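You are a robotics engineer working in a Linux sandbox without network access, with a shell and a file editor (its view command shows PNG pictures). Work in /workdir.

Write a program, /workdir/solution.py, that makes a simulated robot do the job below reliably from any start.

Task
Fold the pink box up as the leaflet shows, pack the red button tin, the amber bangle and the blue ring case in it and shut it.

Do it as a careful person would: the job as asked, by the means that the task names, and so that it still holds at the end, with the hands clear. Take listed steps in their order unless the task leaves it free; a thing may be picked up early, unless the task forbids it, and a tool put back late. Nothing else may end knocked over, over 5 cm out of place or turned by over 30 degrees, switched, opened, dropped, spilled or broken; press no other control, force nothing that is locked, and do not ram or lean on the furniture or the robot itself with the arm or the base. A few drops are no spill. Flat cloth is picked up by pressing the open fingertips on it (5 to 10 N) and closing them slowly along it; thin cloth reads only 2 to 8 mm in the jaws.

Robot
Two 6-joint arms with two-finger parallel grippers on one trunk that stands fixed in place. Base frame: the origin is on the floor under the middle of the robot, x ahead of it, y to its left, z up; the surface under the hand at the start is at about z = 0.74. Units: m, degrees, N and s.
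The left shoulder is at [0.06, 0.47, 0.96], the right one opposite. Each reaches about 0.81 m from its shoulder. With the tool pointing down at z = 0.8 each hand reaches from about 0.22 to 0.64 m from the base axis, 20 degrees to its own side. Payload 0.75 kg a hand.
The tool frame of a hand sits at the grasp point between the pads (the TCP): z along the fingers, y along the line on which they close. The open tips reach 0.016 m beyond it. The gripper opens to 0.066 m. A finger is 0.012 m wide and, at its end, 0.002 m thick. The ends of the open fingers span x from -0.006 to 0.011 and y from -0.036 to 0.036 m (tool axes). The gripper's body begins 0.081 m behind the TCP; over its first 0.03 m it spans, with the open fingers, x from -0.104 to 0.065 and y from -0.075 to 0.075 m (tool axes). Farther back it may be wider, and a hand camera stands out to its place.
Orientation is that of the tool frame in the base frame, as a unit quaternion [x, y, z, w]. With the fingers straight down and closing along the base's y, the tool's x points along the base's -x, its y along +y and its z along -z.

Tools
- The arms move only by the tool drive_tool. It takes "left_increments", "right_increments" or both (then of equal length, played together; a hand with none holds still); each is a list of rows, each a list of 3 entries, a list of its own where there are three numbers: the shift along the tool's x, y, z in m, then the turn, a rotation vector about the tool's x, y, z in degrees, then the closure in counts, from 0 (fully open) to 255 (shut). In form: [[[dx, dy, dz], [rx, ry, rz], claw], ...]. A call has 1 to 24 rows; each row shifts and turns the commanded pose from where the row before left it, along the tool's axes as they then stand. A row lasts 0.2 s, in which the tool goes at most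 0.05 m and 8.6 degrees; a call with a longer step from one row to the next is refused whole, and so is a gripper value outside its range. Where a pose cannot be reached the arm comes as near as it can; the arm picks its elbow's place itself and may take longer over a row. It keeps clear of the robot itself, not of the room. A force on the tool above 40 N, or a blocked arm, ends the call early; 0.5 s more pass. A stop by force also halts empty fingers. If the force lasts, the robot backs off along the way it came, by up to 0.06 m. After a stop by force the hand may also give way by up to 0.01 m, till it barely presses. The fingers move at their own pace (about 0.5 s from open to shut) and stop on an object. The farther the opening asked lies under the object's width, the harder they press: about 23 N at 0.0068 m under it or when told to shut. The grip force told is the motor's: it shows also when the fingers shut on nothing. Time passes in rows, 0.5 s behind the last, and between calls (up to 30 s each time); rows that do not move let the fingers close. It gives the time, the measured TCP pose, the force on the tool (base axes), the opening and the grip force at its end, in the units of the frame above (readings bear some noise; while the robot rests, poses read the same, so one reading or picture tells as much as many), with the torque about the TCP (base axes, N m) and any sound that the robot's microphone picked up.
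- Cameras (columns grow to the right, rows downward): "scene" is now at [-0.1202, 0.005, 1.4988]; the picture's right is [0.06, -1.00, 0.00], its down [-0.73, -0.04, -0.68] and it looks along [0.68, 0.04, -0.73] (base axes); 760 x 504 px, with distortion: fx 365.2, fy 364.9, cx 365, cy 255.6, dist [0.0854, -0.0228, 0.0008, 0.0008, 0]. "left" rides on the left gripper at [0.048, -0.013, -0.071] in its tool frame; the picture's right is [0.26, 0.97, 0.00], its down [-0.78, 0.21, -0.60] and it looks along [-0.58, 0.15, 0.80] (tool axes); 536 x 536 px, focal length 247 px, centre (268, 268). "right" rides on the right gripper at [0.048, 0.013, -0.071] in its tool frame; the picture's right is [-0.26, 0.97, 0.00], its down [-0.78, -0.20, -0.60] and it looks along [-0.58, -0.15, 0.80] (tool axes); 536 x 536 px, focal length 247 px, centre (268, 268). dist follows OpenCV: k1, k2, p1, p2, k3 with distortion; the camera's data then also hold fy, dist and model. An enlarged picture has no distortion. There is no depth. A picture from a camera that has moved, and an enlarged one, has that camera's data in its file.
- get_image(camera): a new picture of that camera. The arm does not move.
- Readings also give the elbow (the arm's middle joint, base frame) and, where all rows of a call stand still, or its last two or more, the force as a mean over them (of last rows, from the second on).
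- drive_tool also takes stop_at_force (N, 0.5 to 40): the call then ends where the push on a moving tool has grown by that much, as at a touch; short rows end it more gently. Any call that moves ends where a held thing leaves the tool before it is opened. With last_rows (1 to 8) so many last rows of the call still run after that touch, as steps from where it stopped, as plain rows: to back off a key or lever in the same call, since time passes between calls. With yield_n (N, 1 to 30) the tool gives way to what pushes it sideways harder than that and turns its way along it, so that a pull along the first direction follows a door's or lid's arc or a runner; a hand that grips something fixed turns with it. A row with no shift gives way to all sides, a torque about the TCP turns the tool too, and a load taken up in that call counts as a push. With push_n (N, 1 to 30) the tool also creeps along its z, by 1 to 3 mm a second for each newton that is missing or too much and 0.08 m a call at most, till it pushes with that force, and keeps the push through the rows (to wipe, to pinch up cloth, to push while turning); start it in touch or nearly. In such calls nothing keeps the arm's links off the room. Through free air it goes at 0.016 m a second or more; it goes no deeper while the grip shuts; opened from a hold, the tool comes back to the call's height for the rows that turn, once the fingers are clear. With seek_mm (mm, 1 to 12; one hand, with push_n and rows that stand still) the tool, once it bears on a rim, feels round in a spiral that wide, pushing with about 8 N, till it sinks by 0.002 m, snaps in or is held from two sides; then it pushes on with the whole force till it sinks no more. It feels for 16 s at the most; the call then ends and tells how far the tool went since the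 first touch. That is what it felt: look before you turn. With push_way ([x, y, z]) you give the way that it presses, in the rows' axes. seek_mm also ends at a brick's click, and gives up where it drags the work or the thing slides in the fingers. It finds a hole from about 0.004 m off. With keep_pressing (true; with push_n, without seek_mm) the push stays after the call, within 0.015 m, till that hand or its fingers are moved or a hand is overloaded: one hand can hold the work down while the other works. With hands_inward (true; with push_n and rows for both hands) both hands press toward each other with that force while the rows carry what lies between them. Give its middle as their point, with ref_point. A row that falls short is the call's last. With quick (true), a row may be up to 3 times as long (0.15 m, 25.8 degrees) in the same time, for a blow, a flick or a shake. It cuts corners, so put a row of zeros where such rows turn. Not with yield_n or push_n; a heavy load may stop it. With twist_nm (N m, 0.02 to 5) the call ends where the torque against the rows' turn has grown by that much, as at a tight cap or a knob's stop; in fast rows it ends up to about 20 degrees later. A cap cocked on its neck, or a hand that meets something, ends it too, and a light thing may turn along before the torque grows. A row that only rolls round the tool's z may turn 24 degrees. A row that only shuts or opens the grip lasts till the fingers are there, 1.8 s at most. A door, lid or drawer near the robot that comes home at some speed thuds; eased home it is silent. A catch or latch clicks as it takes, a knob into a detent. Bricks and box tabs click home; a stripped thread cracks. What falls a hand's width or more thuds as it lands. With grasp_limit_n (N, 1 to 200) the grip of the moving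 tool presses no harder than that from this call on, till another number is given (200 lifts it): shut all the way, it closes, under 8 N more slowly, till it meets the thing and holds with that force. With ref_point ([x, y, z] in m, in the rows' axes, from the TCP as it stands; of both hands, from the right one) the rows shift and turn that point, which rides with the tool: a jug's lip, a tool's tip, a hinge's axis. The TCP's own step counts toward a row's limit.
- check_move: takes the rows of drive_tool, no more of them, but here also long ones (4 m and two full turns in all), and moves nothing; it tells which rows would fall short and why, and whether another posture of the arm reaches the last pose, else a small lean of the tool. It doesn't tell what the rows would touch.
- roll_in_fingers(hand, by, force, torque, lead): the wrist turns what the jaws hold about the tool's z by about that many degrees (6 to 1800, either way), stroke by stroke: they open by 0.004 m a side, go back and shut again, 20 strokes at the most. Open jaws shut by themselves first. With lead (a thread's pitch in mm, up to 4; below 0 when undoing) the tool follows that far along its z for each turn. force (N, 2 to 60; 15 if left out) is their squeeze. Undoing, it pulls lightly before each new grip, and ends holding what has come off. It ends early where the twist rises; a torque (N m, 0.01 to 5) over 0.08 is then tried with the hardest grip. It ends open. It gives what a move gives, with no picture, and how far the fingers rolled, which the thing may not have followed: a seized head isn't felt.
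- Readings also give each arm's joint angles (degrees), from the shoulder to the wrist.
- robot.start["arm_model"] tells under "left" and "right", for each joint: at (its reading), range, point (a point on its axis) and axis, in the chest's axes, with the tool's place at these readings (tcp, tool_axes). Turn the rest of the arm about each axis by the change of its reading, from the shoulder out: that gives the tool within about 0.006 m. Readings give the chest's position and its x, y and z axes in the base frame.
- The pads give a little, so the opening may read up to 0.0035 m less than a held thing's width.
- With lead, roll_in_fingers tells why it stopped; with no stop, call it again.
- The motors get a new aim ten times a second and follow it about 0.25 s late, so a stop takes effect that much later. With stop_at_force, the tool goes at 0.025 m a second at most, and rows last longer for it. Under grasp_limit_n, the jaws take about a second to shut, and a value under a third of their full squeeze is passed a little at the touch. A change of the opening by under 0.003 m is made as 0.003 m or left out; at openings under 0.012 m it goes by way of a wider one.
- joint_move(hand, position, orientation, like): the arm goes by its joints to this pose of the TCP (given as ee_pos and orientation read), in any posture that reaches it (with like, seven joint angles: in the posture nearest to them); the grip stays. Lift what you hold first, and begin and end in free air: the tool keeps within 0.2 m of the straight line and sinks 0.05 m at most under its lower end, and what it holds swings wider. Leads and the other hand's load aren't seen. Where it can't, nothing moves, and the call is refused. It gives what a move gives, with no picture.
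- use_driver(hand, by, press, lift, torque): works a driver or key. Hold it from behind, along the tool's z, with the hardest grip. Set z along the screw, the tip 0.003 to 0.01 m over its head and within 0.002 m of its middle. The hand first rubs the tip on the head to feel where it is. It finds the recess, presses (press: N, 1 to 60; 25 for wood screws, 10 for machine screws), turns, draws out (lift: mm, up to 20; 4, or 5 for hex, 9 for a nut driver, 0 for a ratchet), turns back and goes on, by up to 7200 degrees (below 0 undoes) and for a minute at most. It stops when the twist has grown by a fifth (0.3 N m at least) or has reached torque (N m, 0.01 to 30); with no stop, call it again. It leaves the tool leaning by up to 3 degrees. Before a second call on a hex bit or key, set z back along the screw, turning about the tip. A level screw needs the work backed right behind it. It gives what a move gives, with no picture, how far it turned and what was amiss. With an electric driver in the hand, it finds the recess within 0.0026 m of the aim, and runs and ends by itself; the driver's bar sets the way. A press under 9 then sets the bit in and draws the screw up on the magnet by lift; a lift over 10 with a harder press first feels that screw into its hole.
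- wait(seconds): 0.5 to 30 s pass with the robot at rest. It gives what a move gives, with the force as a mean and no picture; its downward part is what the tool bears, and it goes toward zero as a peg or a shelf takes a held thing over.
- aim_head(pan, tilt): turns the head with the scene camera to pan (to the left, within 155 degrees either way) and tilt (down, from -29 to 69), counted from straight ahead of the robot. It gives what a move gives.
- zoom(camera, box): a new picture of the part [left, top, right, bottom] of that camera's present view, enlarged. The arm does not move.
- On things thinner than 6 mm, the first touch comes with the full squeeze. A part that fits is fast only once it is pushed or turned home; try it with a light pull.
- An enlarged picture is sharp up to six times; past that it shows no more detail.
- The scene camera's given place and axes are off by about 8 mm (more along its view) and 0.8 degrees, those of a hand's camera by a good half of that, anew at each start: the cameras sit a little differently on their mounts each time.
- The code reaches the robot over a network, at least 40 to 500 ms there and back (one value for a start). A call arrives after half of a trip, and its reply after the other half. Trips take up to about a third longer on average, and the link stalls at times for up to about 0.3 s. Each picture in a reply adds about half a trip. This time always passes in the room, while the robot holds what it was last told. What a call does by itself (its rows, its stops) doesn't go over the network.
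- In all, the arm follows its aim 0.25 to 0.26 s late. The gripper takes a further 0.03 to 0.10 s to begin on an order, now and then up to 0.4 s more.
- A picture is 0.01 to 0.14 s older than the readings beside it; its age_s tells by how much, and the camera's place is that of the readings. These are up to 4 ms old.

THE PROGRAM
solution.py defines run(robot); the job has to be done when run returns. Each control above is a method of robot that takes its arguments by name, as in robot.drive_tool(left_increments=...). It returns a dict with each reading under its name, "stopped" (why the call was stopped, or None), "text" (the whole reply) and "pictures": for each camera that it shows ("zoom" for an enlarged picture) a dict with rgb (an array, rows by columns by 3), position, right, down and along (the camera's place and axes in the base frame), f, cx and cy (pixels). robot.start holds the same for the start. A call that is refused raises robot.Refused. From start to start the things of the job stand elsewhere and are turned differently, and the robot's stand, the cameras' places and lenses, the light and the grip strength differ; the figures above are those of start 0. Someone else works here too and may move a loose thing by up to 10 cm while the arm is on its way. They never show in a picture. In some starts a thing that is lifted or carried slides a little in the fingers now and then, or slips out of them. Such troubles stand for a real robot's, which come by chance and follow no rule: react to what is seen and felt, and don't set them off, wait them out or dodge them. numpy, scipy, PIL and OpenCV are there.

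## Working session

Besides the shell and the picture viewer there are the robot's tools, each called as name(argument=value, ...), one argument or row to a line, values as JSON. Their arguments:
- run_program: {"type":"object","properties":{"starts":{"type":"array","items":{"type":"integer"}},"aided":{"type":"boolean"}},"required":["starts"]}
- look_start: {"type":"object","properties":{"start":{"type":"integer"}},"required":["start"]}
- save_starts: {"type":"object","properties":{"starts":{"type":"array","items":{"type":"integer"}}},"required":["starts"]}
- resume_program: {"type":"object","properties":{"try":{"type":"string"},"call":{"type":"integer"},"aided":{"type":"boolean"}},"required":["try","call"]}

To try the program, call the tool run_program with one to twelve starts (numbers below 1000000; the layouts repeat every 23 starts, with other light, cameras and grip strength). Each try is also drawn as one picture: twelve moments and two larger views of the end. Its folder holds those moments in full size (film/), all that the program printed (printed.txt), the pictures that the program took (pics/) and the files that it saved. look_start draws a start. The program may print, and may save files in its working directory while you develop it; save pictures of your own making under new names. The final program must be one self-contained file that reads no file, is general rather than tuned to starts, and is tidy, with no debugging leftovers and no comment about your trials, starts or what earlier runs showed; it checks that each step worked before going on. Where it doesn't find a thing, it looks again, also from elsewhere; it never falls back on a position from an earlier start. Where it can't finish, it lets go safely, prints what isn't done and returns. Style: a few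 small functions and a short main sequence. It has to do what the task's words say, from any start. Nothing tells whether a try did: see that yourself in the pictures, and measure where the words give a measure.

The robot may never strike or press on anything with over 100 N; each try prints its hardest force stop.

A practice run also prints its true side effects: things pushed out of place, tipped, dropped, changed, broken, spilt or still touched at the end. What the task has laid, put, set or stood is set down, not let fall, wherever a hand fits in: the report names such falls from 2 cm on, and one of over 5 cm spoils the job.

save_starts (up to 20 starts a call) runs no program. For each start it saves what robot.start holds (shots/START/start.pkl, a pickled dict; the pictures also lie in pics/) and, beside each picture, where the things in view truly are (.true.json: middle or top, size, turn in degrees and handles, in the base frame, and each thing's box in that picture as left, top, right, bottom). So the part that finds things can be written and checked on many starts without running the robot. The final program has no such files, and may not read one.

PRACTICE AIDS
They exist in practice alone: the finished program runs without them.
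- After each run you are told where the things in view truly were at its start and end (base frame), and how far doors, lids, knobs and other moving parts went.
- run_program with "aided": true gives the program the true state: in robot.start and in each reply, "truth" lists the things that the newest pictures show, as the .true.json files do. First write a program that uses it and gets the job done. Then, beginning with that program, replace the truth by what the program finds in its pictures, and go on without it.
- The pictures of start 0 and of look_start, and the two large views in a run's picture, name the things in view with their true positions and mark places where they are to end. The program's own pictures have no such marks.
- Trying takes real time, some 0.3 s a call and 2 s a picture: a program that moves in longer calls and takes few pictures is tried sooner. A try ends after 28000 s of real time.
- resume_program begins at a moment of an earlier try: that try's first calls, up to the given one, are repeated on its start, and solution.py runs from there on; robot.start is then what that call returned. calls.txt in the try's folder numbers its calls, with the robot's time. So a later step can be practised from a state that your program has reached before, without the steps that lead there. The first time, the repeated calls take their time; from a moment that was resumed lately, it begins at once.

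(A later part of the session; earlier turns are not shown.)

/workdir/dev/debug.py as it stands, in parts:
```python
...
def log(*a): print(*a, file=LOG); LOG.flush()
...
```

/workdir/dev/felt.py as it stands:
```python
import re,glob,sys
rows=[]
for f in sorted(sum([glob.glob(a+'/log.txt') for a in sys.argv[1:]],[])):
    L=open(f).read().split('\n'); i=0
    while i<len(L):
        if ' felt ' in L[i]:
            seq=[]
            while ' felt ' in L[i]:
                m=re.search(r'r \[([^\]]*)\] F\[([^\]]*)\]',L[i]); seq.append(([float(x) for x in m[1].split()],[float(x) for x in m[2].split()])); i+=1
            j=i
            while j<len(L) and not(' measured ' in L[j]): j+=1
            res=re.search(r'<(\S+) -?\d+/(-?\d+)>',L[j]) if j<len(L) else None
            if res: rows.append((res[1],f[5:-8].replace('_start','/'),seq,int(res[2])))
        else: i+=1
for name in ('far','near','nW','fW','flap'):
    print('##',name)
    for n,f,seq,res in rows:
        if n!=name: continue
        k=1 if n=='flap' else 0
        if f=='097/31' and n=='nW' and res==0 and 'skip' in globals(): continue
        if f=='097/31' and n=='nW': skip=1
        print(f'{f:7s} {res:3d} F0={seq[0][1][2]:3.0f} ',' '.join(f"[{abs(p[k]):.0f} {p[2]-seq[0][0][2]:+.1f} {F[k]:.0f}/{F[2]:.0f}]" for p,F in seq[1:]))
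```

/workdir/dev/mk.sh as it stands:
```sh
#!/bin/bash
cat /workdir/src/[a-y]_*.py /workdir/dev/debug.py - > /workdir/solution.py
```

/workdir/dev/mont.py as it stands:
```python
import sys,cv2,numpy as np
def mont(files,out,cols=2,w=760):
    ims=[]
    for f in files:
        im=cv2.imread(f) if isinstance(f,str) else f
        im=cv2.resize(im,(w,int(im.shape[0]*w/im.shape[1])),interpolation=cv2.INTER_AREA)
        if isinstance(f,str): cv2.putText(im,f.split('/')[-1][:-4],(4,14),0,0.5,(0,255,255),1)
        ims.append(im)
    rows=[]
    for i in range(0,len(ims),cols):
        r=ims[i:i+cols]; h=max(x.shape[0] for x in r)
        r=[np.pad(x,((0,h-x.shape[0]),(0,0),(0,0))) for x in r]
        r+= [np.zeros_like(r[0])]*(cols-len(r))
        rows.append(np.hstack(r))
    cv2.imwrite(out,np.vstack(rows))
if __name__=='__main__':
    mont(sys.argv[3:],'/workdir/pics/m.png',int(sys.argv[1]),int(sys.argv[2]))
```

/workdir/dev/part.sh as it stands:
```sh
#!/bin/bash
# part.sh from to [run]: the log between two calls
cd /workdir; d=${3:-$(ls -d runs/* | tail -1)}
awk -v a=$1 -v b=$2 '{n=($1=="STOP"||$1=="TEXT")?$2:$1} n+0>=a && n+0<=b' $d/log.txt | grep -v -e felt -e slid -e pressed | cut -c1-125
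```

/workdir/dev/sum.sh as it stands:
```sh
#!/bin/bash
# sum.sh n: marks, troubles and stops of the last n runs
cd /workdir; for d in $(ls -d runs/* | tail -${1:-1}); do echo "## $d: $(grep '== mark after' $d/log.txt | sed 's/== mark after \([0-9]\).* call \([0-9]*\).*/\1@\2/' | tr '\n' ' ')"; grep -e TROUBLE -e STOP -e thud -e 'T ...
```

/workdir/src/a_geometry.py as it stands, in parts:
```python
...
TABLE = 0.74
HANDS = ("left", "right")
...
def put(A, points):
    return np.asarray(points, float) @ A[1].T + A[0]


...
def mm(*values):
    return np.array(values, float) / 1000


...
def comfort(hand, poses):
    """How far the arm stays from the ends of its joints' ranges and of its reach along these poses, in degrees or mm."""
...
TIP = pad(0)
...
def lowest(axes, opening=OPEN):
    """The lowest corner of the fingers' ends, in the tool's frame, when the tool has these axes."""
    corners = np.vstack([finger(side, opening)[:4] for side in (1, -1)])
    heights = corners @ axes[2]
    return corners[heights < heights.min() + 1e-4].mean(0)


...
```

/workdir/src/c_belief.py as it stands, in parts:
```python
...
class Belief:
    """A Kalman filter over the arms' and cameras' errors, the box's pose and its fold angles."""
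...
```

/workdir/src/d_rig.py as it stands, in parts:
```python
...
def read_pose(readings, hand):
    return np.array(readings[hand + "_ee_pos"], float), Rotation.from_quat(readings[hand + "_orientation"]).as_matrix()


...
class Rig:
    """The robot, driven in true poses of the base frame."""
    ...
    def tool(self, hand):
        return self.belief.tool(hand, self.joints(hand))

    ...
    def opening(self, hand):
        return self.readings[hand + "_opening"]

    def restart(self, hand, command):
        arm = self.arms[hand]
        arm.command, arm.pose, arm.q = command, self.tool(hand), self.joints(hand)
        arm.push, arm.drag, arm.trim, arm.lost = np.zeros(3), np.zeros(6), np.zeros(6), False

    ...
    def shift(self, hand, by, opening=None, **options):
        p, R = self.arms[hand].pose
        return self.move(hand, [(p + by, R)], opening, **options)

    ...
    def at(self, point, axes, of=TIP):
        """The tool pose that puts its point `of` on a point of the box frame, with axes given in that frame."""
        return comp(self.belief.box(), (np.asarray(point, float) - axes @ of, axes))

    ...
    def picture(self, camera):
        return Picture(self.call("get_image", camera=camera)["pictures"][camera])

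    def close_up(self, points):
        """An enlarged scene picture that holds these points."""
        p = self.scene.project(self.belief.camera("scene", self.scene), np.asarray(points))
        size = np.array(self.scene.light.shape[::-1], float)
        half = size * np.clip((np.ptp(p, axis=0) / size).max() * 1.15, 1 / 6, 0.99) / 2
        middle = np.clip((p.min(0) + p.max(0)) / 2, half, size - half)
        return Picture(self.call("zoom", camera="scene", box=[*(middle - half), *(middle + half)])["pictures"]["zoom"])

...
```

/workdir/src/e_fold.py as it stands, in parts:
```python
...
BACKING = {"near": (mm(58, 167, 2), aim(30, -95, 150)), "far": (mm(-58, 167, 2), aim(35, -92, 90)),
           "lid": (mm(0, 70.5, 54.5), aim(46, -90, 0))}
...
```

run_program(
  starts=[31,32,48,49,50,51,52,53],
  aided=true,
)

```text
start 31: the program ran to its end; ended at 1860 s after 836 calls; force stops 0; side effects: none; picture: runs/101_start31/film.png
truly, at the start (base frame, m): pink box middle [0.379, -0.226, 0.741], turned 172.0 degrees; red button tin middle [0.475, 0.165, 0.749], turned 167.0 degrees; pink box inside top [0.379, -0.227, 0.742], turned 172.0 degrees; amber bangle middle [0.492, 0.082, 0.749], turned 175.0 degrees; blue ring case middle [0.333, 0.042, 0.752], turned 116.0 degrees; small folded orange t-shirt middle [0.39, 0.335, 0.771], turned -89.0 degrees; pink box right front ear middle [0.281, -0.109, 0.741], turned to -0.0 degrees (shut 90.0, open 0.0); pink box inner wall middle [0.401, -0.067, 0.741], turned to -0.0 degrees (shut 90.0, open 0.0); pink box right side middle [0.267, -0.21, 0.741], turned to -0.0 degrees (shut 90.0, open 0.0); pink box front wall middle [0.393, -0.124, 0.741], turned to -0.0 degrees (shut 90.0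, open 0.0); pink box wall top middle [0.397, -0.096, 0.741], turned to -0.0 degrees (shut 90.0, open 0.0); small folded blue t-shirt middle [0.393, 0.34, 0.75], turned -91.0 degrees; pink box right back ear middle [0.254, -0.311, 0.741], turned to 0.0 degrees (shut 90.0, open 0.0); pink box back wall middle [0.365, -0.327, 0.741], turned to -0.0 degrees (shut 90.0, open 0.0); pink box left front ear middle [0.504, -0.14, 0.741], turned to -0.0 degrees (shut 90.0, open 0.0); pink box left side middle [0.49, -0.241, 0.741], turned to -0.0 degrees (shut 90.0, open 0.0)
truly, at the end (base frame, m): pink box middle [0.36, -0.037, 0.741], turned 178.0 degrees; blue ring case middle [0.404, -0.017, 0.755], turned 87.0 degrees; small folded orange t-shirt middle [0.39, 0.335, 0.771], turned -89.0 degrees; small folded blue t-shirt middle [0.393, 0.34, 0.75], turned -91.0 degrees; pink box wall top middle [0.362, 0.037, 0.794], turned to 87.2 degrees (shut 90.0, open 0.0); pink box right front ear middle [0.305, 0.038, 0.768], turned to 89.6 degrees (shut 90.0, open 0.0); pink box front wall middle [0.362, 0.039, 0.768], turned to 89.5 degrees (shut 90.0, open 0.0); pink box inner wall middle [0.362, 0.033, 0.768], turned to 92.0 degrees (shut 90.0, open 0.0); pink box right back ear middle [0.3, -0.108, 0.768], turned to 89.6 degrees (shut 90.0, open 0.0); pink box lid flap middle [0.362, 0.03, 0.771], turned to 89.7 degrees (shut 90.0, open 0.0); pink box back wall middle [0.358, -0.112, 0.768], turned to 89.7 degrees (shut 90.0, open 0.0)
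truly, parts that move: pink box right front ear turns from 90 (shut) to 0 (open) degrees: -0 at the start, -15.2 to 149.7 on the way, 89.6 at the end; pink box inner wall turns from 90 (shut) to 0 (open) degrees: -0 at the start, -0 to 105.9 on the way, 92 at the end; pink box right side turns from 90 (shut) to 0 (open) degrees: -0 at the start, -0 to 143.4 on the way, 89.2 at the end; pink box front wall turns from 90 (shut) to 0 (open) degrees: -0 at the start, -1.7 to 90.5 on the way, 89.5 at the end; pink box wall top turns from 90 (shut) to 0 (open) degrees: -0 at the start, -0.2 to 100.3 on the way, 87.2 at the end; pink box right back ear turns from 90 (shut) to 0 (open) degrees: 0 at the start, -15.1 to 149.7 on the way, 89.6 at the end; pink box back wall turns from 90 (shut) to 0 (open) degrees: -0 at the start, -1 to 90.5 on the way, 89.7 at the end; pink box left front ear turns from 90 (shut) to 0 (open) degrees: -0 at the start, -27.9 to 150.5 on the way, 89.6 at the end

start 32: the program ran to its end; ended at 2000 s after 876 calls; force stops 0; side effects: none; picture: runs/101_start32/film.png
truly, at the start (base frame, m): pink box middle [0.479, -0.169, 0.741], turned -150.0 degrees; red button tin middle [0.591, 0.023, 0.749], turned 149.0 degrees; pink box inside top [0.48, -0.17, 0.742], turned -150.0 degrees; amber bangle middle [0.391, 0.116, 0.749], turned 139.0 degrees; blue ring case middle [0.587, 0.188, 0.752], turned 14.0 degrees; pink box inner wall middle [0.399, -0.031, 0.741], turned to -0.0 degrees (shut 90.0, open 0.0); pink box right front ear middle [0.331, -0.138, 0.741], turned to -0.0 degrees (shut 90.0, open 0.0); pink box wall top middle [0.413, -0.056, 0.741], turned to -0.0 degrees (shut 90.0, open 0.0); pink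 box front wall middle [0.428, -0.081, 0.741], turned to -0.0 degrees (shut 90.0, open 0.0); pink box right side middle [0.382, -0.226, 0.741], turned to -0.0 degrees (shut 90.0, open 0.0); pink box left front ear middle [0.525, -0.024, 0.741], turned to -0.0 degrees (shut 90.0, open 0.0); small folded orange t-shirt middle [0.44, 0.385, 0.771], turned -89.0 degrees; pink box right back ear middle [0.434, -0.313, 0.741], turned to 0.0 degrees (shut 90.0, open 0.0); small folded blue t-shirt middle [0.443, 0.39, 0.75], turned -91.0 degrees; pink box back wall middle [0.531, -0.257, 0.741], turned to -0.0 degrees (shut 90.0, open 0.0); pink box left side middle [0.577, -0.112, 0.741], turned to -0.0 degrees (shut 90.0, open 0.0)
truly, at the end (base frame, m): pink box middle [0.361, -0.033, 0.741], turned 180.0 degrees; blue ring case middle [0.394, -0.015, 0.755], turned 3.0 degrees; small folded orange t-shirt middle [0.44, 0.385, 0.771], turned -89.0 degrees; small folded blue t-shirt middle [0.443, 0.39, 0.75], turned -91.0 degrees; pink box wall top middle [0.362, 0.04, 0.794], turned to 86.6 degrees (shut 90.0, open 0.0); pink box right front ear middle [0.305, 0.04, 0.767], turned to 89.6 degrees (shut 90.0, open 0.0); pink box front wall middle [0.362, 0.043, 0.768], turned to 89.5 degrees (shut 90.0, open 0.0); pink box inner wall middle [0.362, 0.036, 0.768], turned to 92.6 degrees (shut 90.0, open 0.0); pink box right back ear middle [0.303, -0.106, 0.767], turned to 89.5 degrees (shut 90.0, open 0.0); pink box lid flap middle [0.362, 0.032, 0.769], turned to 86.5 degrees (shut 90.0, open 0.0); pink box back wall middle [0.361, -0.11, 0.768], turned to 87.7 degrees (shut 90.0, open 0.0)
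truly, parts that move: pink box inner wall turns from 90 (shut) to 0 (open) degrees: -0 at the start, -0 to 108.5 on the way, 92.6 at the end; pink box right front ear turns from 90 (shut) to 0 (open) degrees: -0 at the start, -36.8 to 149.5 on the way, 89.6 at the end; pink box wall top turns from 90 (shut) to 0 (open) degrees: -0 at the start, -0.1 to 99.5 on the way, 86.6 at the end; pink box front wall turns from 90 (shut) to 0 (open) degrees: -0 at the start, -1.1 to 90.5 on the way, 89.5 at the end; pink box right side turns from 90 (shut) to 0 (open) degrees: -0 at the start, -0 to 150.5 on the way, 89.9 at the end; pink box left front ear turns from 90 (shut) to 0 (open) degrees: -0 at the start, -23 to 148.6 on the way, 89.6 at the end; pink box right back ear turns from 90 (shut) to 0 (open) degrees: 0 at the start, -36.7 to 149.6 on the way, 89.5 at the end; pink box back wall turns from 90 (shut) to 0 (open) degrees: -0 at the start, -0.5 to 90.5 on the way, 87.7 at the end

start 48: the program ran to its end; ended at 1880 s after 820 calls; force stops 0; side effects: none; picture: runs/101_start48/film.png
truly, at the start (base frame, m): pink box middle [0.38, -0.098, 0.741], turned 170.0 degrees; red button tin middle [0.357, 0.232, 0.749], turned -142.0 degrees; pink box inside top [0.379, -0.1, 0.742], turned 170.0 degrees; amber bangle middle [0.568, 0.209, 0.749], turned -112.0 degrees; blue ring case middle [0.435, 0.226, 0.752], turned 99.0 degrees; pink box inner wall middle [0.407, 0.059, 0.741], turned to -0.0 degrees (shut 90.0, open 0.0); pink box wall top middle [0.402, 0.031, 0.741], turned to -0.0 degrees (shut 90.0, open 0.0); pink box right front ear middle [0.286, 0.021, 0.741], turned to -0.0 degrees (shut 90.0, open 0.0); pink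 box front wall middle [0.397, 0.002, 0.741], turned to -0.0 degrees (shut 90.0, open 0.0); small folded orange t-shirt middle [0.39, 0.435, 0.771], turned -89.0 degrees; pink box right side middle [0.269, -0.079, 0.741], turned to -0.0 degrees (shut 90.0, open 0.0); small folded blue t-shirt middle [0.393, 0.439, 0.75], turned -91.0 degrees; pink box left front ear middle [0.508, -0.017, 0.741], turned to -0.0 degrees (shut 90.0, open 0.0); pink box right back ear middle [0.252, -0.179, 0.741], turned to 0.0 degrees (shut 90.0, open 0.0); pink box back wall middle [0.362, -0.199, 0.741], turned to -0.0 degrees (shut 90.0, open 0.0); pink box left side middle [0.491, -0.117, 0.741], turned to -0.0 degrees (shut 90.0, open 0.0)
truly, at the end (base frame, m): pink box middle [0.355, -0.033, 0.741], turned -180.0 degrees; blue ring case middle [0.396, -0.012, 0.755], turned 91.0 degrees; small folded orange t-shirt middle [0.39, 0.435, 0.771], turned -89.0 degrees; small folded blue t-shirt middle [0.393, 0.439, 0.75], turned -91.0 degrees; pink box wall top middle [0.355, 0.041, 0.794], turned to 90.3 degrees (shut 90.0, open 0.0); pink box right front ear middle [0.297, 0.04, 0.768], turned to 89.6 degrees (shut 90.0, open 0.0); pink box front wall middle [0.355, 0.043, 0.768], turned to 89.5 degrees (shut 90.0, open 0.0); pink box right back ear middle [0.298, -0.106, 0.768], turned to 89.5 degrees (shut 90.0, open 0.0); pink box inner wall middle [0.355, 0.037, 0.768], turned to 88.9 degrees (shut 90.0, open 0.0); pink box back wall middle [0.355, -0.109, 0.768], turned to 87.9 degrees (shut 90.0, open 0.0); pink box lid flap middle [0.355, 0.033, 0.768], turned to 86.2 degrees (shut 90.0, open 0.0)
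truly, parts that move: pink box inner wall turns from 90 (shut) to 0 (open) degrees: -0 at the start, -0 to 108.8 on the way, 88.9 at the end; pink box wall top turns from 90 (shut) to 0 (open) degrees: -0 at the start, -0.1 to 100.1 on the way, 90.3 at the end; pink box right front ear turns from 90 (shut) to 0 (open) degrees: -0 at the start, -11.6 to 150.6 on the way, 89.6 at the end; pink box front wall turns from 90 (shut) to 0 (open) degrees: -0 at the start, -2.4 to 90.6 on the way, 89.5 at the end; pink box right side turns from 90 (shut) to 0 (open) degrees: -0 at the start, -0 to 142.8 on the way, 89.5 at the end; pink box left front ear turns from 90 (shut) to 0 (open) degrees: -0 at the start, -27.9 to 149.2 on the way, 89.6 at the end; pink box right back ear turns from 90 (shut) to 0 (open) degrees: 0 at the start, -11.6 to 149.8 on the way, 89.5 at the end; pink box back wall turns from 90 (shut) to 0 (open) degrees: -0 at the start, -0.7 to 90.5 on the way, 87.9 at the end

start 49: the program ran to its end; ended at 1960 s after 879 calls; force stops 1, the hardest at 40 N; side effects: none; picture: runs/101_start49/film.png
truly, at the start (base frame, m): pink box middle [0.356, -0.045, 0.741], turned -170.0 degrees; red button tin middle [0.507, 0.164, 0.749], turned -46.0 degrees; pink box inside top [0.357, -0.047, 0.742], turned -170.0 degrees; amber bangle middle [0.285, 0.196, 0.749], turned 30.0 degrees; blue ring case middle [0.37, 0.267, 0.752], turned 160.0 degrees; pink box right side middle [0.246, -0.065, 0.741], turned to -0.0 degrees (shut 90.0, open 0.0); pink box right back ear middle [0.264, -0.165, 0.741], turned to 0.0 degrees (shut 90.0, open 0.0); pink box right front ear middle [0.228, 0.035, 0.741], turned to -0.0 degrees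 (shut 90.0, open 0.0); pink box back wall middle [0.374, -0.146, 0.741], turned to -0.0 degrees (shut 90.0, open 0.0); pink box front wall middle [0.338, 0.055, 0.741], turned to -0.0 degrees (shut 90.0, open 0.0); pink box inner wall middle [0.328, 0.112, 0.741], turned to -0.0 degrees (shut 90.0, open 0.0); pink box wall top middle [0.333, 0.084, 0.741], turned to -0.0 degrees (shut 90.0, open 0.0); pink box left side middle [0.467, -0.025, 0.741], turned to -0.0 degrees (shut 90.0, open 0.0); pink box left front ear middle [0.449, 0.075, 0.741], turned to -0.0 degrees (shut 90.0, open 0.0); pink box right lid wing middle [0.292, -0.263, 0.741], turned to 0.0 degrees (shut 90.0, open 0.0); small folded orange t-shirt middle [0.34, 0.435, 0.771], turned -89.0 degrees
truly, at the end (base frame, m): pink box middle [0.365, -0.036, 0.741], turned 179.0 degrees; blue ring case middle [0.41, -0.018, 0.755], turned 177.0 degrees; small folded orange t-shirt middle [0.34, 0.435, 0.771], turned -89.0 degrees; small folded blue t-shirt middle [0.343, 0.439, 0.75], turned -91.0 degrees; pink box wall top middle [0.366, 0.037, 0.794], turned to 90.0 degrees (shut 90.0, open 0.0); pink box right front ear middle [0.309, 0.038, 0.768], turned to 89.6 degrees (shut 90.0, open 0.0); pink box front wall middle [0.367, 0.04, 0.768], turned to 89.5 degrees (shut 90.0, open 0.0); pink box right back ear middle [0.305, -0.108, 0.768], turned to 89.5 degrees (shut 90.0, open 0.0); pink box inner wall middle [0.366, 0.034, 0.768], turned to 89.3 degrees (shut 90.0, open 0.0); pink box lid flap middle [0.366, 0.03, 0.773], turned to 87.8 degrees (shut 90.0, open 0.0); pink box back wall middle [0.363, -0.113, 0.768], turned to 87.6 degrees (shut 90.0, open 0.0)
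truly, parts that move: pink box right side turns from 90 (shut) to 0 (open) degrees: -0 at the start, -0 to 145.9 on the way, 89.3 at the end; pink box right back ear turns from 90 (shut) to 0 (open) degrees: 0 at the start, -20.4 to 149.2 on the way, 89.5 at the end; pink box right front ear turns from 90 (shut) to 0 (open) degrees: -0 at the start, -20.4 to 149.6 on the way, 89.6 at the end; pink box back wall turns from 90 (shut) to 0 (open) degrees: -0 at the start, -1.1 to 90.5 on the way, 87.6 at the end; pink box front wall turns from 90 (shut) to 0 (open) degrees: -0 at the start, -2.2 to 90.5 on the way, 89.5 at the end; pink box inner wall turns from 90 (shut) to 0 (open) degrees: -0 at the start, -0 to 108.7 on the way, 89.3 at the end; pink box wall top turns from 90 (shut) to 0 (open) degrees: -0 at the start, -0.2 to 100.3 on the way, 90 at the end; pink box left side turns from 90 (shut) to 0 (open) degrees: -0 at the start, -0 to 148.1 on the way, 89.5 at the end

start 50: the program ran to its end; ended at 1864 s after 844 calls; force stops 0; side effects: none; picture: runs/101_start50/film.png
truly, at the start (base frame, m): pink box middle [0.416, -0.112, 0.741], turned -175.0 degrees; red button tin middle [0.416, 0.146, 0.749], turned -9.0 degrees; pink box inside top [0.416, -0.114, 0.742], turned -175.0 degrees; amber bangle middle [0.574, 0.064, 0.749], turned 152.0 degrees; blue ring case middle [0.323, 0.212, 0.752], turned -4.0 degrees; pink box right side middle [0.304, -0.122, 0.741], turned to -0.0 degrees (shut 90.0, open 0.0); pink box right back ear middle [0.313, -0.223, 0.741], turned to 0.0 degrees (shut 90.0, open 0.0); pink box back wall middle [0.425, -0.214, 0.741], turned to -0.0 degrees (shut 90.0, open 0.0); pink box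 right front ear middle [0.295, -0.02, 0.741], turned to -0.0 degrees (shut 90.0, open 0.0); pink box front wall middle [0.407, -0.011, 0.741], turned to -0.0 degrees (shut 90.0, open 0.0); pink box right lid wing middle [0.331, -0.323, 0.741], turned to 0.0 degrees (shut 90.0, open 0.0); pink box wall top middle [0.405, 0.018, 0.741], turned to -0.0 degrees (shut 90.0, open 0.0); pink box lid middle [0.433, -0.311, 0.741], turned to 0.0 degrees (shut 90.0, open 0.0); pink box inner wall middle [0.402, 0.047, 0.741], turned to -0.0 degrees (shut 90.0, open 0.0); pink box left side middle [0.528, -0.103, 0.741], turned to -0.0 degrees (shut 90.0, open 0.0); pink box left back ear middle [0.537, -0.204, 0.741], turned to 0.0 degrees (shut 90.0, open 0.0)
truly, at the end (base frame, m): pink box middle [0.36, -0.034, 0.741], turned 179.0 degrees; blue ring case middle [0.404, -0.008, 0.755], turned 1.0 degrees; small folded orange t-shirt middle [0.39, 0.435, 0.771], turned -89.0 degrees; small folded blue t-shirt middle [0.393, 0.439, 0.75], turned -91.0 degrees; pink box wall top middle [0.361, 0.039, 0.794], turned to 86.0 degrees (shut 90.0, open 0.0); pink box right front ear middle [0.304, 0.04, 0.768], turned to 89.6 degrees (shut 90.0, open 0.0); pink box front wall middle [0.361, 0.042, 0.768], turned to 89.5 degrees (shut 90.0, open 0.0); pink box right back ear middle [0.302, -0.106, 0.768], turned to 89.5 degrees (shut 90.0, open 0.0); pink box inner wall middle [0.361, 0.036, 0.768], turned to 93.2 degrees (shut 90.0, open 0.0); pink box back wall middle [0.359, -0.11, 0.768], turned to 88.7 degrees (shut 90.0, open 0.0); pink box lid flap middle [0.361, 0.032, 0.765], turned to 86.1 degrees (shut 90.0, open 0.0)
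truly, parts that move: pink box right side turns from 90 (shut) to 0 (open) degrees: -0 at the start, -0 to 141.7 on the way, 89.6 at the end; pink box right back ear turns from 90 (shut) to 0 (open) degrees: 0 at the start, -13.5 to 149.8 on the way, 89.5 at the end; pink box back wall turns from 90 (shut) to 0 (open) degrees: -0 at the start, -1.1 to 90.5 on the way, 88.7 at the end; pink box right front ear turns from 90 (shut) to 0 (open) degrees: -0 at the start, -13.5 to 150.2 on the way, 89.6 at the end; pink box front wall turns from 90 (shut) to 0 (open) degrees: -0 at the start, -2.8 to 91 on the way, 89.5 at the end; pink box right lid wing turns from 90 (shut) to 0 (open) degrees: 0 at the start, 0 to 146.1 on the way, 88.1 at the end; pink box wall top turns from 90 (shut) to 0 (open) degrees: -0 at the start, -0.2 to 99 on the way, 86 at the end; pink box lid turns from 90 (shut) to 0 (open) degrees: 0 at the start, -0.3 to 93.9 on the way, 93.9 at the end

start 51: the program ran to its end; ended at 1901 s after 800 calls; force stops 0; side effects: none; picture: runs/101_start51/film.png
truly, at the start (base frame, m): pink box middle [0.416, -0.016, 0.741], turned 178.0 degrees; red button tin middle [0.443, 0.26, 0.749], turned -97.0 degrees; pink box inside top [0.416, -0.017, 0.742], turned 178.0 degrees; amber bangle middle [0.56, 0.28, 0.749], turned -93.0 degrees; blue ring case middle [0.59, 0.191, 0.752], turned 130.0 degrees; pink box right side middle [0.303, -0.012, 0.741], turned to -0.0 degrees (shut 90.0, open 0.0); pink box right back ear middle [0.3, -0.114, 0.741], turned to 0.0 degrees (shut 90.0, open 0.0); pink box back wall middle [0.413, -0.118, 0.741], turned to -0.0 degrees (shut 90.0, open 0.0); pink box right front ear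 middle [0.306, 0.09, 0.741], turned to -0.0 degrees (shut 90.0, open 0.0); small folded orange t-shirt middle [0.44, 0.485, 0.771], turned -89.0 degrees; pink box inner wall middle [0.421, 0.144, 0.741], turned to -0.0 degrees (shut 90.0, open 0.0); pink box front wall middle [0.419, 0.086, 0.741], turned to -0.0 degrees (shut 90.0, open 0.0); pink box wall top middle [0.42, 0.115, 0.741], turned to -0.0 degrees (shut 90.0, open 0.0); small folded blue t-shirt middle [0.443, 0.49, 0.75], turned -91.0 degrees; pink box right lid wing middle [0.307, -0.215, 0.741], turned to 0.0 degrees (shut 90.0, open 0.0); pink box left side middle [0.528, -0.019, 0.741], turned to -0.0 degrees (shut 90.0, open 0.0)
truly, at the end (base frame, m): pink box middle [0.358, -0.031, 0.741], turned 179.0 degrees; blue ring case middle [0.398, -0.012, 0.755], turned 180.0 degrees; small folded orange t-shirt middle [0.44, 0.485, 0.771], turned -89.0 degrees; small folded blue t-shirt middle [0.443, 0.49, 0.75], turned -91.0 degrees; pink box wall top middle [0.359, 0.042, 0.794], turned to 91.4 degrees (shut 90.0, open 0.0); pink box right front ear middle [0.302, 0.043, 0.767], turned to 89.6 degrees (shut 90.0, open 0.0); pink box front wall middle [0.359, 0.045, 0.768], turned to 89.5 degrees (shut 90.0, open 0.0); pink box lid flap middle [0.359, 0.035, 0.776], turned to 88.8 degrees (shut 90.0, open 0.0); pink box right back ear middle [0.3, -0.103, 0.767], turned to 89.5 degrees (shut 90.0, open 0.0); pink box inner wall middle [0.359, 0.039, 0.768], turned to 87.8 degrees (shut 90.0, open 0.0); pink box back wall middle [0.357, -0.108, 0.768], turned to 87.6 degrees (shut 90.0, open 0.0)
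truly, parts that move: pink box right side turns from 90 (shut) to 0 (open) degrees: -0 at the start, -0 to 147.3 on the way, 89.8 at the end; pink box right back ear turns from 90 (shut) to 0 (open) degrees: 0 at the start, -24.3 to 149.5 on the way, 89.5 at the end; pink box back wall turns from 90 (shut) to 0 (open) degrees: -0 at the start, -1.2 to 90.5 on the way, 87.6 at the end; pink box right front ear turns from 90 (shut) to 0 (open) degrees: -0 at the start, -24.3 to 149.7 on the way, 89.6 at the end; pink box inner wall turns from 90 (shut) to 0 (open) degrees: -0 at the start, -0 to 107 on the way, 87.8 at the end; pink box front wall turns from 90 (shut) to 0 (open) degrees: -0 at the start, -2.3 to 90.5 on the way, 89.5 at the end; pink box wall top turns from 90 (shut) to 0 (open) degrees: -0 at the start, -0.1 to 100.2 on the way, 91.4 at the end; pink box right lid wing turns from 90 (shut) to 0 (open) degrees: 0 at the start, 0 to 152 on the way, 90.6 at the end

start 52: the program ran to its end; ended at 1911 s after 844 calls; force stops 0; side effects: none; picture: runs/101_start52/film.png
truly, at the start (base frame, m): pink box middle [0.276, 0.052, 0.741], turned 168.0 degrees; red button tin middle [0.515, 0.299, 0.749], turned 83.0 degrees; pink box inside top [0.276, 0.051, 0.742], turned 168.0 degrees; amber bangle middle [0.297, 0.304, 0.749], turned 52.0 degrees; blue ring case middle [0.402, 0.322, 0.752], turned 139.0 degrees; pink box front wall middle [0.298, 0.152, 0.741], turned to -0.0 degrees (shut 90.0, open 0.0); pink box left side middle [0.386, 0.028, 0.741], turned to -0.0 degrees (shut 90.0, open 0.0); pink box back wall middle [0.254, -0.047, 0.741], turned to -0.0 degrees (shut 90.0, open 0.0); pink box wall top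 middle [0.304, 0.18, 0.741], turned to -0.0 degrees (shut 90.0, open 0.0); pink box left front ear middle [0.408, 0.128, 0.741], turned to -0.0 degrees (shut 90.0, open 0.0); pink box left back ear middle [0.364, -0.071, 0.741], turned to 0.0 degrees (shut 90.0, open 0.0); pink box right front ear middle [0.188, 0.176, 0.741], turned to -0.0 degrees (shut 90.0, open 0.0); pink box inner wall middle [0.31, 0.209, 0.741], turned to -0.0 degrees (shut 90.0, open 0.0); pink box lid middle [0.233, -0.142, 0.741], turned to -0.0 degrees (shut 90.0, open 0.0); pink box left lid wing middle [0.333, -0.168, 0.741], turned to 0.0 degrees (shut 90.0, open 0.0); small folded orange t-shirt middle [0.34, 0.485, 0.771], turned -89.0 degrees
truly, at the end (base frame, m): pink box middle [0.36, -0.037, 0.741], turned 179.0 degrees; blue ring case middle [0.4, -0.017, 0.755], turned -179.0 degrees; small folded orange t-shirt middle [0.34, 0.485, 0.771], turned -89.0 degrees; small folded blue t-shirt middle [0.343, 0.489, 0.75], turned -91.0 degrees; pink box wall top middle [0.361, 0.036, 0.794], turned to 86.6 degrees (shut 90.0, open 0.0); pink box right front ear middle [0.304, 0.037, 0.768], turned to 89.6 degrees (shut 90.0, open 0.0); pink box front wall middle [0.361, 0.039, 0.768], turned to 89.5 degrees (shut 90.0, open 0.0); pink box right back ear middle [0.302, -0.109, 0.768], turned to 89.5 degrees (shut 90.0, open 0.0); pink box inner wall middle [0.361, 0.033, 0.768], turned to 92.6 degrees (shut 90.0, open 0.0); pink box lid flap middle [0.361, 0.029, 0.774], turned to 88.1 degrees (shut 90.0, open 0.0); pink box back wall middle [0.36, -0.114, 0.768], turned to 87.6 degrees (shut 90.0, open 0.0)
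truly, parts that move: pink box front wall turns from 90 (shut) to 0 (open) degrees: -0 at the start, -1.6 to 90.5 on the way, 89.5 at the end; pink box left side turns from 90 (shut) to 0 (open) degrees: -0 at the start, -0 to 146.9 on the way, 89.2 at the end; pink box back wall turns from 90 (shut) to 0 (open) degrees: -0 at the start, -1.2 to 90.5 on the way, 87.6 at the end; pink box wall top turns from 90 (shut) to 0 (open) degrees: -0 at the start, -0.1 to 98.1 on the way, 86.6 at the end; pink box left front ear turns from 90 (shut) to 0 (open) degrees: -0 at the start, -26.3 to 146.4 on the way, 89.6 at the end; pink box left back ear turns from 90 (shut) to 0 (open) degrees: 0 at the start, -26.3 to 151.5 on the way, 89.5 at the end; pink box right front ear turns from 90 (shut) to 0 (open) degrees: -0 at the start, -12.9 to 149.1 on the way, 89.6 at the end; pink box inner wall turns from 90 (shut) to 0 (open) degrees: -0 at the start, -0 to 108.2 on the way, 92.6 at the end

start 53: the program ran to its end; ended at 2222 s after 933 calls; force stops 1, the hardest at 53 N; side effects: none; picture: runs/101_start53/film.png
truly, at the start (base frame, m): pink box middle [0.395, -0.124, 0.741], turned 153.0 degrees; red button tin middle [0.482, 0.183, 0.749], turned -37.0 degrees; pink box inside top [0.394, -0.126, 0.742], turned 153.0 degrees; amber bangle middle [0.603, 0.213, 0.749], turned 78.0 degrees; blue ring case middle [0.323, 0.161, 0.752], turned 178.0 degrees; pink box right front ear middle [0.342, 0.018, 0.741], turned to -0.0 degrees (shut 90.0, open 0.0); pink box right side middle [0.295, -0.072, 0.741], turned to -0.0 degrees (shut 90.0, open 0.0); pink box right back ear middle [0.248, -0.163, 0.741], turned to 0.0 degrees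 (shut 90.0, open 0.0); pink box inner wall middle [0.468, 0.018, 0.741], turned to -0.0 degrees (shut 90.0, open 0.0); pink box wall top middle [0.455, -0.008, 0.741], turned to -0.0 degrees (shut 90.0, open 0.0); pink box back wall middle [0.348, -0.215, 0.741], turned to -0.0 degrees (shut 90.0, open 0.0); pink box front wall middle [0.441, -0.034, 0.741], turned to -0.0 degrees (shut 90.0, open 0.0); pink box right lid wing middle [0.21, -0.257, 0.741], turned to 0.0 degrees (shut 90.0, open 0.0); pink box lid middle [0.303, -0.301, 0.741], turned to -0.0 degrees (shut 90.0, open 0.0); small folded orange t-shirt middle [0.39, 0.435, 0.771], turned -89.0 degrees; pink box left side middle [0.495, -0.176, 0.741], turned to -0.0 degrees (shut 90.0, open 0.0)
truly, at the end (base frame, m): pink box middle [0.356, -0.04, 0.741], turned 179.0 degrees; blue ring case middle [0.404, -0.02, 0.755], turned 179.0 degrees; small folded orange t-shirt middle [0.39, 0.435, 0.771], turned -89.0 degrees; small folded blue t-shirt middle [0.393, 0.439, 0.75], turned -91.0 degrees; pink box wall top middle [0.357, 0.033, 0.794], turned to 88.8 degrees (shut 90.0, open 0.0); pink box right front ear middle [0.3, 0.033, 0.768], turned to 89.6 degrees (shut 90.0, open 0.0); pink box right back ear middle [0.298, -0.113, 0.768], turned to 89.5 degrees (shut 90.0, open 0.0); pink box front wall middle [0.357, 0.036, 0.768], turned to 89.5 degrees (shut 90.0, open 0.0); pink box lid flap middle [0.357, 0.025, 0.778], turned to 89.3 degrees (shut 90.0, open 0.0); pink box back wall middle [0.356, -0.117, 0.768], turned to 87.5 degrees (shut 90.0, open 0.0); pink box inner wall middle [0.357, 0.029, 0.768], turned to 90.4 degrees (shut 90.0, open 0.0)
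truly, parts that move: pink box right front ear turns from 90 (shut) to 0 (open) degrees: -0 at the start, -17.7 to 151 on the way, 89.6 at the end; pink box right side turns from 90 (shut) to 0 (open) degrees: -0 at the start, -0 to 144.9 on the way, 89.4 at the end; pink box right back ear turns from 90 (shut) to 0 (open) degrees: 0 at the start, -17.7 to 149.4 on the way, 89.5 at the end; pink box inner wall turns from 90 (shut) to 0 (open) degrees: -0 at the start, -0 to 108.5 on the way, 90.4 at the end; pink box wall top turns from 90 (shut) to 0 (open) degrees: -0 at the start, -0.2 to 100.5 on the way, 88.8 at the end; pink box back wall turns from 90 (shut) to 0 (open) degrees: -0 at the start, -1.5 to 90.5 on the way, 87.5 at the end; pink box front wall turns from 90 (shut) to 0 (open) degrees: -0 at the start, -2.7 to 90.6 on the way, 89.5 at the end; pink box right lid wing turns from 90 (shut) to 0 (open) degrees: 0 at the start, 0 to 149.1 on the way, 88.8 at the end
```

```bash
cd /workdir; dev/sum.sh 8 6; python3 dev/felt.py 'runs/101_*'
```

```text
## runs/101_start31: 0@22 1@51 2@83 3@279 4@369 5@444 6@731 7@790 8@836 
## runs/101_start32: 0@22 1@49 2@91 3@326 4@414 5@492 6@763 7@831 8@876 
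## runs/101_start48: 0@22 1@25 2@57 3@253 4@354 5@432 6@714 7@775 8@820 
## runs/101_start49: 0@22 1@25 2@57 3@333 4@412 5@500 6@768 7@831 8@879 
   STOP 487  1 (right hand):  at 40 N 
487 TROUBLE an arm met something 
## runs/101_start50: 0@22 1@52 2@76 3@314 4@394 5@473 6@739 7@799 8@844 
## runs/101_start51: 0@22 1@25 2@57 3@254 4@337 5@418 6@691 7@755 8@800 
## runs/101_start52: 0@22 1@25 2@58 3@294 4@373 5@450 6@736 7@798 8@844 
## runs/101_start53: 0@22 1@25 2@65 3@339 4@424 5@502 6@765 7@883 8@933 
779 TROUBLE the amber bangle has moved 
   STOP 838  6 (left hand):  at 53 N 
## far
101/31   26 F0=  8  [141 -0.2 -5/7] [131 -0.2 6/2]
101/48   29 F0=  8  [142 -0.2 -7/7] [130 +0.3 4/-1]
101/49   16 F0=  8  [139 +0.3 -7/7] [126 +0.2 3/-0]
101/50   10 F0=  9  [143 +0.2 -6/6] [131 +0.3 4/1]
101/51   10 F0=  9  [141 -0.1 -7/9] [133 +0.2 5/3]
101/52    9 F0=  6  [141 -0.2 -6/5] [130 -0.1 5/3]
101/53    7 F0=  9  [140 -0.3 -7/5] [129 -0.2 6/2]
## near
101/31   24 F0= 12  [146 +0.1 0/3] [137 -0.1 -6/7] [132 +0.0 -5/7]
101/32   24 F0= 10  [147 -2.7 2/-2] [145 -2.6 -11/4] [145 -2.7 -13/10] [145 -2.7 -15/3] [145 -2.7 -19/11] [145 -2.7 -18/6] [145 -2.7 -22/13]
101/48   24 F0= 13  [144 +0.2 -0/5] [142 -0.1 -10/11] [126 +0.3 -1/1]
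101/49   24 F0= 14  [144 -0.1 1/8] [144 +0.1 -15/18] [125 +1.7 -1/0]
101/50   24 F0= 19  [144 -0.1 1/1] [132 +0.1 -4/5]
101/51   30 F0=  1  [150 -4.3 1/-2] [141 -2.2 -7/3] [141 -2.4 -11/7] [141 -2.9 -15/11] [141 -3.0 -13/9] [141 -2.9 -16/9]
101/52   24 F0= 10  [145 +0.2 0/5] [138 -0.1 -5/5] [133 -0.1 -8/9]
## nW
101/31   26 F0= 12  [134 -0.2 1/6] [132 -0.1 -16/19] [117 +1.0 -1/0]
101/32   26 F0= 15  [133 +0.4 -1/7] [131 +0.2 -16/22] [113 +1.4 -1/0]
101/48   26 F0=  7  [136 +0.2 2/4] [121 +0.4 -3/0]
101/49   28 F0= 20  [135 -0.2 2/1] [119 +0.4 -1/2]
101/50   24 F0= 12  [136 -0.2 2/0] [120 +1.1 -1/0]
## fW
101/31   11 F0=  8  [127 +0.0 -4/7] [118 +0.1 5/3]
101/32    9 F0=  8  [129 +0.0 -5/5] [118 +0.1 4/2]
101/48   10 F0= 13  [129 +0.0 -6/6] [120 +0.1 6/2]
101/49   11 F0= 11  [128 -0.1 -4/3] [117 -0.1 6/1]
101/50   10 F0= 13  [126 +0.1 -4/4] [114 +0.2 4/2]
101/51    6 F0=  8  [129 -0.2 -6/7] [121 +0.2 6/2]
101/52    8 F0=  4  [128 +0.0 -6/7] [118 +0.4 4/1]
101/53    9 F0=  8  [129 -0.2 -3/3] [118 -0.3 6/1]
## flap
101/31   23 F0=  6  [324 +0.1 0/4] [319 +0.1 -11/12] [307 +1.0 -1/1]
101/32   24 F0= 12  [322 +0.1 2/4] [318 +0.1 -11/14] [306 +0.6 -1/0]
101/48   28 F0= 13  [320 +0.0 -2/8] [318 +0.3 -12/13] [308 +0.6 -1/1]
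101/50   28 F0= 10  [321 +0.1 1/5] [313 +0.1 -10/14] [304 +1.1 -0/1]
101/52   25 F0=  8  [323 +0.2 0/8] [322 +0.4 -14/23] [305 +1.5 -1/1]
101/53   27 F0= 11  [324 +0.1 -0/5] [319 +0.2 -9/10] [307 +0.2 -1/2]
```

```bash
cd /workdir && dev/part.sh 765 884 runs/101_start53 | grep -v 'measured' | cut -c1-120; echo; dev/part.sh 478 500 runs/101_start49; python3 - <<'E'
exec(open('/workdir/dev/env.py').read())
g=Rig.__new__(Rig); g.belief=Belief()
for x in (0.39,0.402,0.414):
  for spot in (58,40):
    g.belief.x[Belief.BOX]=[x,-0.162,0]; axes=BACKING['near'][1]; L=g.at(mm(spot,167,2),axes,lowest(axes,0)); print(x,spot,round(comfort('left',[L,(L[0]+0.1*Z,L[1])])))
E
```

```text
777 spotted amber bangle [604 218   4   0] err[1. 5.] 16 tilt0  box[-5 -5  1]-0 
779 over amber bangle [669 171   5 -10] err[-8. 14.] 15 tilt0  box[-5 -5  1]-0 
779 TROUBLE the amber bangle has moved  box[-5 -5  1]-0 
785 spotted amber bangle [677 164   4   0] err[0. 7.] 14 tilt0  box[-5 -5  1]-0 
785 aside [0.6775 0.1637 5.7596] [0.55  0.27  5.236] -39 True 264  box[-5 -5  1]-0 
788 over amber bangle [685 160   1  -2] err[8. 3.] 11 tilt0  box[-5 -5  1]-0 
790 over amber bangle [685 160   4  -3] err[8. 3.] 14 tilt0  box[-5 -5  1]-0 
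793 picked  l [345.8 159.3   5.9] F[-5.  2.  2.] op6/17  box[-5 -5  1]-0 
795 set     l [219.6 257.3   7.5] F[-2.  0.  2.] op6/17  box[-5 -5  1]-0 
800 spotted amber bangle [548 276   6   0] err[1. 5.] -44 tilt0  box[-5 -5  1]-0 
802 over amber bangle [549 276  -3   0] err[2. 5.] 37 tilt0  box[-5 -5  1]-0 
806 picked  l [192.9 278.6   1.8] F[ 2. -1.  4.] op3/17  box[-5 -5  1]-0 
808 set     l [ 7.1 -9.2  5. ] F[-0. -0.  2.] op3/17  box[-5 -5  1]-0 
813 spotted amber bangle [362  -8   1   0] err[8. 4.] -45 tilt0  box[-5 -5  1]-0 
815 spotted red button tin [484 188   3   0] err[2. 5.] 40 tilt0  box[-5 -5  1]-0 
817 over red button tin [484 188   3   0] err[2. 5.] 40 tilt0  box[-5 -5  1]-0 
820 picked  l [130.6 162.3   3.8] F[1. 1. 6.] op50/16  box[-5 -5  1]-0 
822 set     l [-34.2  15.3   6.9] F[1. 0. 2.] op50/16  box[-5 -5  1]-0 
827 spotted red button tin [320  44  -1   0] err[7. 4.] 37 tilt0  box[-4 -5  1]-0 
829 spotted blue ring case [330 166  -5   0] err[7. 5.] -3 tilt0  box[-4 -5  1]-0 
831 over blue ring case [326 166   0  -1] err[3. 5.] 2 tilt0  box[-4 -5  1]-0 
834 picked  l [-27.8 137.    5.9] F[1. 1. 3.] op44/16  box[-4 -5  1]-0 
836 set     l [48.2 18.1 19.4] F[-5.  7. 19.] op44/16  box[-4 -5  1]-0 
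   STOP 838 stopped in row 6 (left hand): the force on the tool passed its limit at 53 N (the readings are from after th
838 set     l [-20.4 129.6  54.2] F[-2.  2.  5.] op44/15  box[-16  49   1]13 
864 spotted blue ring case [340 199   3  -1] err[4. 4.] -2 tilt0  box[-5 -5  1]-0 
866 over blue ring case [340 200   6  -1] err[4. 5.] 1 tilt0  box[-5 -5  1]-0 
870 picked  l [-11.  169.9   6.1] F[ 1. -0.  8.] op44/16  box[-5 -5  1]-0 
872 set     l [46.6 20.5  9.4] F[ 0. -0.  1.] op44/16  box[-5 -5  1]-0 
877 spotted blue ring case [404  55  -1  -1] err[10.  6.] -1 tilt0  box[-4 -5  1]-1 
879 spotted amber bangle [363  -3   2   0] err[8. 4.] -44 tilt0  box[-4 -5  1]-1 
881 spotted red button tin [320  47  -3   0] err[7. 5.] 33 tilt0  box[-4 -5  1]-1 
883 spotted blue ring case [404  55  -1  -1] err[10.  6.] -1 tilt0  box[-4 -5  1]-1 

478 fork    l [ 1.1 77.1 18.4] F[-4.  6.  2.] op24/1 inner=69 top=86 box[ 1 -4  1]0 
479 fork    l [ 2.5 76.6 12.5] F[-4.  7.  4.] op24/2 top=90 box[ 1 -4  1]0 
480 fork    l [-0.3 78.2 10.6] F[  7. -15.   1.] op8/31 inner=109 top=71 box[-1 -2  1]1 
481 fork    l [-2.2 79.7 12.6] F[-2. -0.  0.] op7/28 inner=106 top=75 box[-2  0  2]1 1
482 fork    l [-2.8 80.1 10.8] F[-1. -2. -0.] op7/27 inner=104 top=77 box[-2  0  1]1 
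483 fork    l [-2.7 80.4 10.5] F[ 1. -3.  3.] op7/26 inner=100 top=80 box[-2  0  1]1 
484 fork    l [-2.6 80.3 10.3] F[-1. -1. 11.] op7/27 inner=98 top=82 box[-2  0  1]1 
   TEXT 485 heard: click, click
485 fork    l [-2.5 80.4 10.2] F[-0. -0. 17.] op7/28  box[-2  0  1]1 
   STOP 487 stopped in row 1 (right hand): the force on the tool passed its limit at 40 N (the readings are from after the
487 TROUBLE an arm met something  box[-2 -1  1]1 
500 measured 381 0.94 0.000 <fBE 86/85> <nBE 86/86> at[ 321 -113    1]  box[ 1 -4  1]-0 
0.39 58 15
0.39 40 18
0.402 58 13
0.402 40 16
0.414 58 11
0.414 40 14
```

```bash
cd /workdir && cp runs/101_start53/state_765.pkl dev/state.pkl && sed -n 833,838p runs/101_start53/calls.txt && dev/mk.sh <<'E'
def main(g):
    for h in HANDS: g.restart(h,read_pose(g.readings,h))
    g.arms['left'].opening=0
    def show(tag):
        g.picture('left'); g.close_up([[0.35,-0.08,TABLE],[0.35,0.15,TABLE+0.1]]); t=g.T['blue ring case']; log(tag,put(g.tool('left'),TIP),g.opening('left'),t['centre'],t['tilt'],t['yaw'],g.T['pink box']['centre'],[g.T[k]['centre'] for k in('amber bangle','red button tin')])
    show('down'); g.shift('left',0.06*Z,rest=2); show('up')
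E
```

```text
833 2016.1 s drive_tool
834 2019.0 s drive_tool
835 2023.4 s drive_tool
836 2025.7 s drive_tool
837 2030.2 s drive_tool
838 2032.0 s drive_tool
```

resume_program(
  try="101_start53",
  call=836,
  aided=true,
)

```text
start 53: the program ran to its end; ended at 2029 s after 5 calls; force stops 0; side effects: order ring case is still touched; picture: runs/102_start53/film.png
truly, at the start (base frame, m): pink box middle [0.395, -0.124, 0.741], turned 153.0 degrees; red button tin middle [0.482, 0.183, 0.749], turned -37.0 degrees; pink box inside top [0.394, -0.126, 0.742], turned 153.0 degrees; amber bangle middle [0.603, 0.213, 0.749], turned 78.0 degrees; blue ring case middle [0.323, 0.161, 0.752], turned 178.0 degrees; pink box right front ear middle [0.342, 0.018, 0.741], turned to -0.0 degrees (shut 90.0, open 0.0); pink box right side middle [0.295, -0.072, 0.741], turned to -0.0 degrees (shut 90.0, open 0.0); pink box right back ear middle [0.248, -0.163, 0.741], turned to 0.0 degrees (shut 90.0, open 0.0); pink box inner wall middle [0.468, 0.018, 0.741], turned to -0.0 degrees (shut 90.0, open 0.0); pink box wall top middle [0.455, -0.008, 0.741], turned to -0.0 degrees (shut 90.0, open 0.0); pink box back wall middle [0.348, -0.215, 0.741], turned to -0.0 degrees (shut 90.0, open 0.0); pink box front wall middle [0.441, -0.034, 0.741], turned to -0.0 degrees (shut 90.0, open 0.0); pink box right lid wing middle [0.21, -0.257, 0.741], turned to 0.0 degrees (shut 90.0, open 0.0); pink box lid middle [0.303, -0.301, 0.741], turned to -0.0 degrees (shut 90.0, open 0.0); small folded orange t-shirt middle [0.39, 0.435, 0.771], turned -89.0 degrees; pink box left side middle [0.495, -0.176, 0.741], turned to -0.0 degrees (shut 90.0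, open 0.0)
truly, at the end (base frame, m): pink box middle [0.347, 0.024, 0.741], turned 179.0 degrees; red button tin middle [0.313, 0.04, 0.752], turned -38.0 degrees; pink box inside top [0.347, 0.023, 0.743], turned 179.0 degrees; amber bangle middle [0.353, -0.011, 0.752], turned 46.0 degrees; blue ring case middle [0.393, 0.043, 0.807], turned 89.0 degrees; pink box left side middle [0.433, 0.022, 0.768], turned to 89.7 degrees (shut 90.0, open 0.0); pink box wall top middle [0.349, 0.097, 0.794], turned to 89.1 degrees (shut 90.0, open 0.0); pink box inner wall middle [0.348, 0.094, 0.768], turned to 90.1 degrees (shut 90.0, open 0.0); pink box front wall middle [0.349, 0.1, 0.768], turned to 89.5 degrees (shut 90.0, open 0.0); pink box left back ear middle [0.403, -0.052, 0.768], turned to 85.3 degrees (shut 90.0, open 0.0); pink box right front ear middle [0.291, 0.098, 0.768], turned to 89.6 degrees (shut 90.0, open 0.0); pink box right side middle [0.26, 0.026, 0.768], turned to 89.3 degrees (shut 90.0, open 0.0); pink box right back ear middle [0.287, -0.05, 0.768], turned to 84.7 degrees (shut 90.0, open 0.0); pink box back wall middle [0.344, -0.078, 0.741], turned to -0.0 degrees (shut 90.0, open 0.0); pink box left lid wing middle [0.423, -0.181, 0.761], turned to 94.0 degrees (shut 90.0, open 0.0); pink box lid middle [0.342, -0.175, 0.741], turned to 0.0 degrees (shut 90.0, open 0.0)
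truly, parts that move: pink box right front ear turns from 90 (shut) to 0 (open) degrees: -0 at the start, -17.7 to 151 on the way, 89.6 at the end; pink box right side turns from 90 (shut) to 0 (open) degrees: -0 at the start, -0 to 144.9 on the way, 89.3 at the end; pink box right back ear turns from 90 (shut) to 0 (open) degrees: 0 at the start, -17.7 to 149.4 on the way, 84.7 at the end; pink box inner wall turns from 90 (shut) to 0 (open) degrees: -0 at the start, -0 to 108.5 on the way, 90.1 at the end; pink box wall top turns from 90 (shut) to 0 (open) degrees: -0 at the start, -0.2 to 100.5 on the way, 89.1 at the end; pink box back wall turns from 90 (shut) to 0 (open) degrees: -0 at the start, -0.7 to 0.6 on the way, -0 at the end; pink box front wall turns from 90 (shut) to 0 (open) degrees: -0 at the start, -2.7 to 90.6 on the way, 89.5 at the end; pink box right lid wing turns from 90 (shut) to 0 (open) degrees: 0 at the start, 0 to 149.1 on the way, 88.9 at the end
```

```bash
cd /workdir && cat runs/102_start53/log.txt | cut -c1-260; python3 dev/mont.py 4 400 $(ls runs/102_start53/pics/*.png | head -4)
```

```text
down [0.3999 0.0468 0.7595] 0.044 [0.393, 0.042, 0.755] 0 88.0 [0.347, 0.024, 0.741] [[0.353, -0.011, 0.751], [0.313, 0.04, 0.752]]
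up [0.3991 0.0473 0.8118] 0.044 [0.393, 0.043, 0.807] 0 89.0 [0.347, 0.024, 0.741] [[0.353, -0.011, 0.752], [0.313, 0.04, 0.752]]
== mark end call 770 t 2028.1
```

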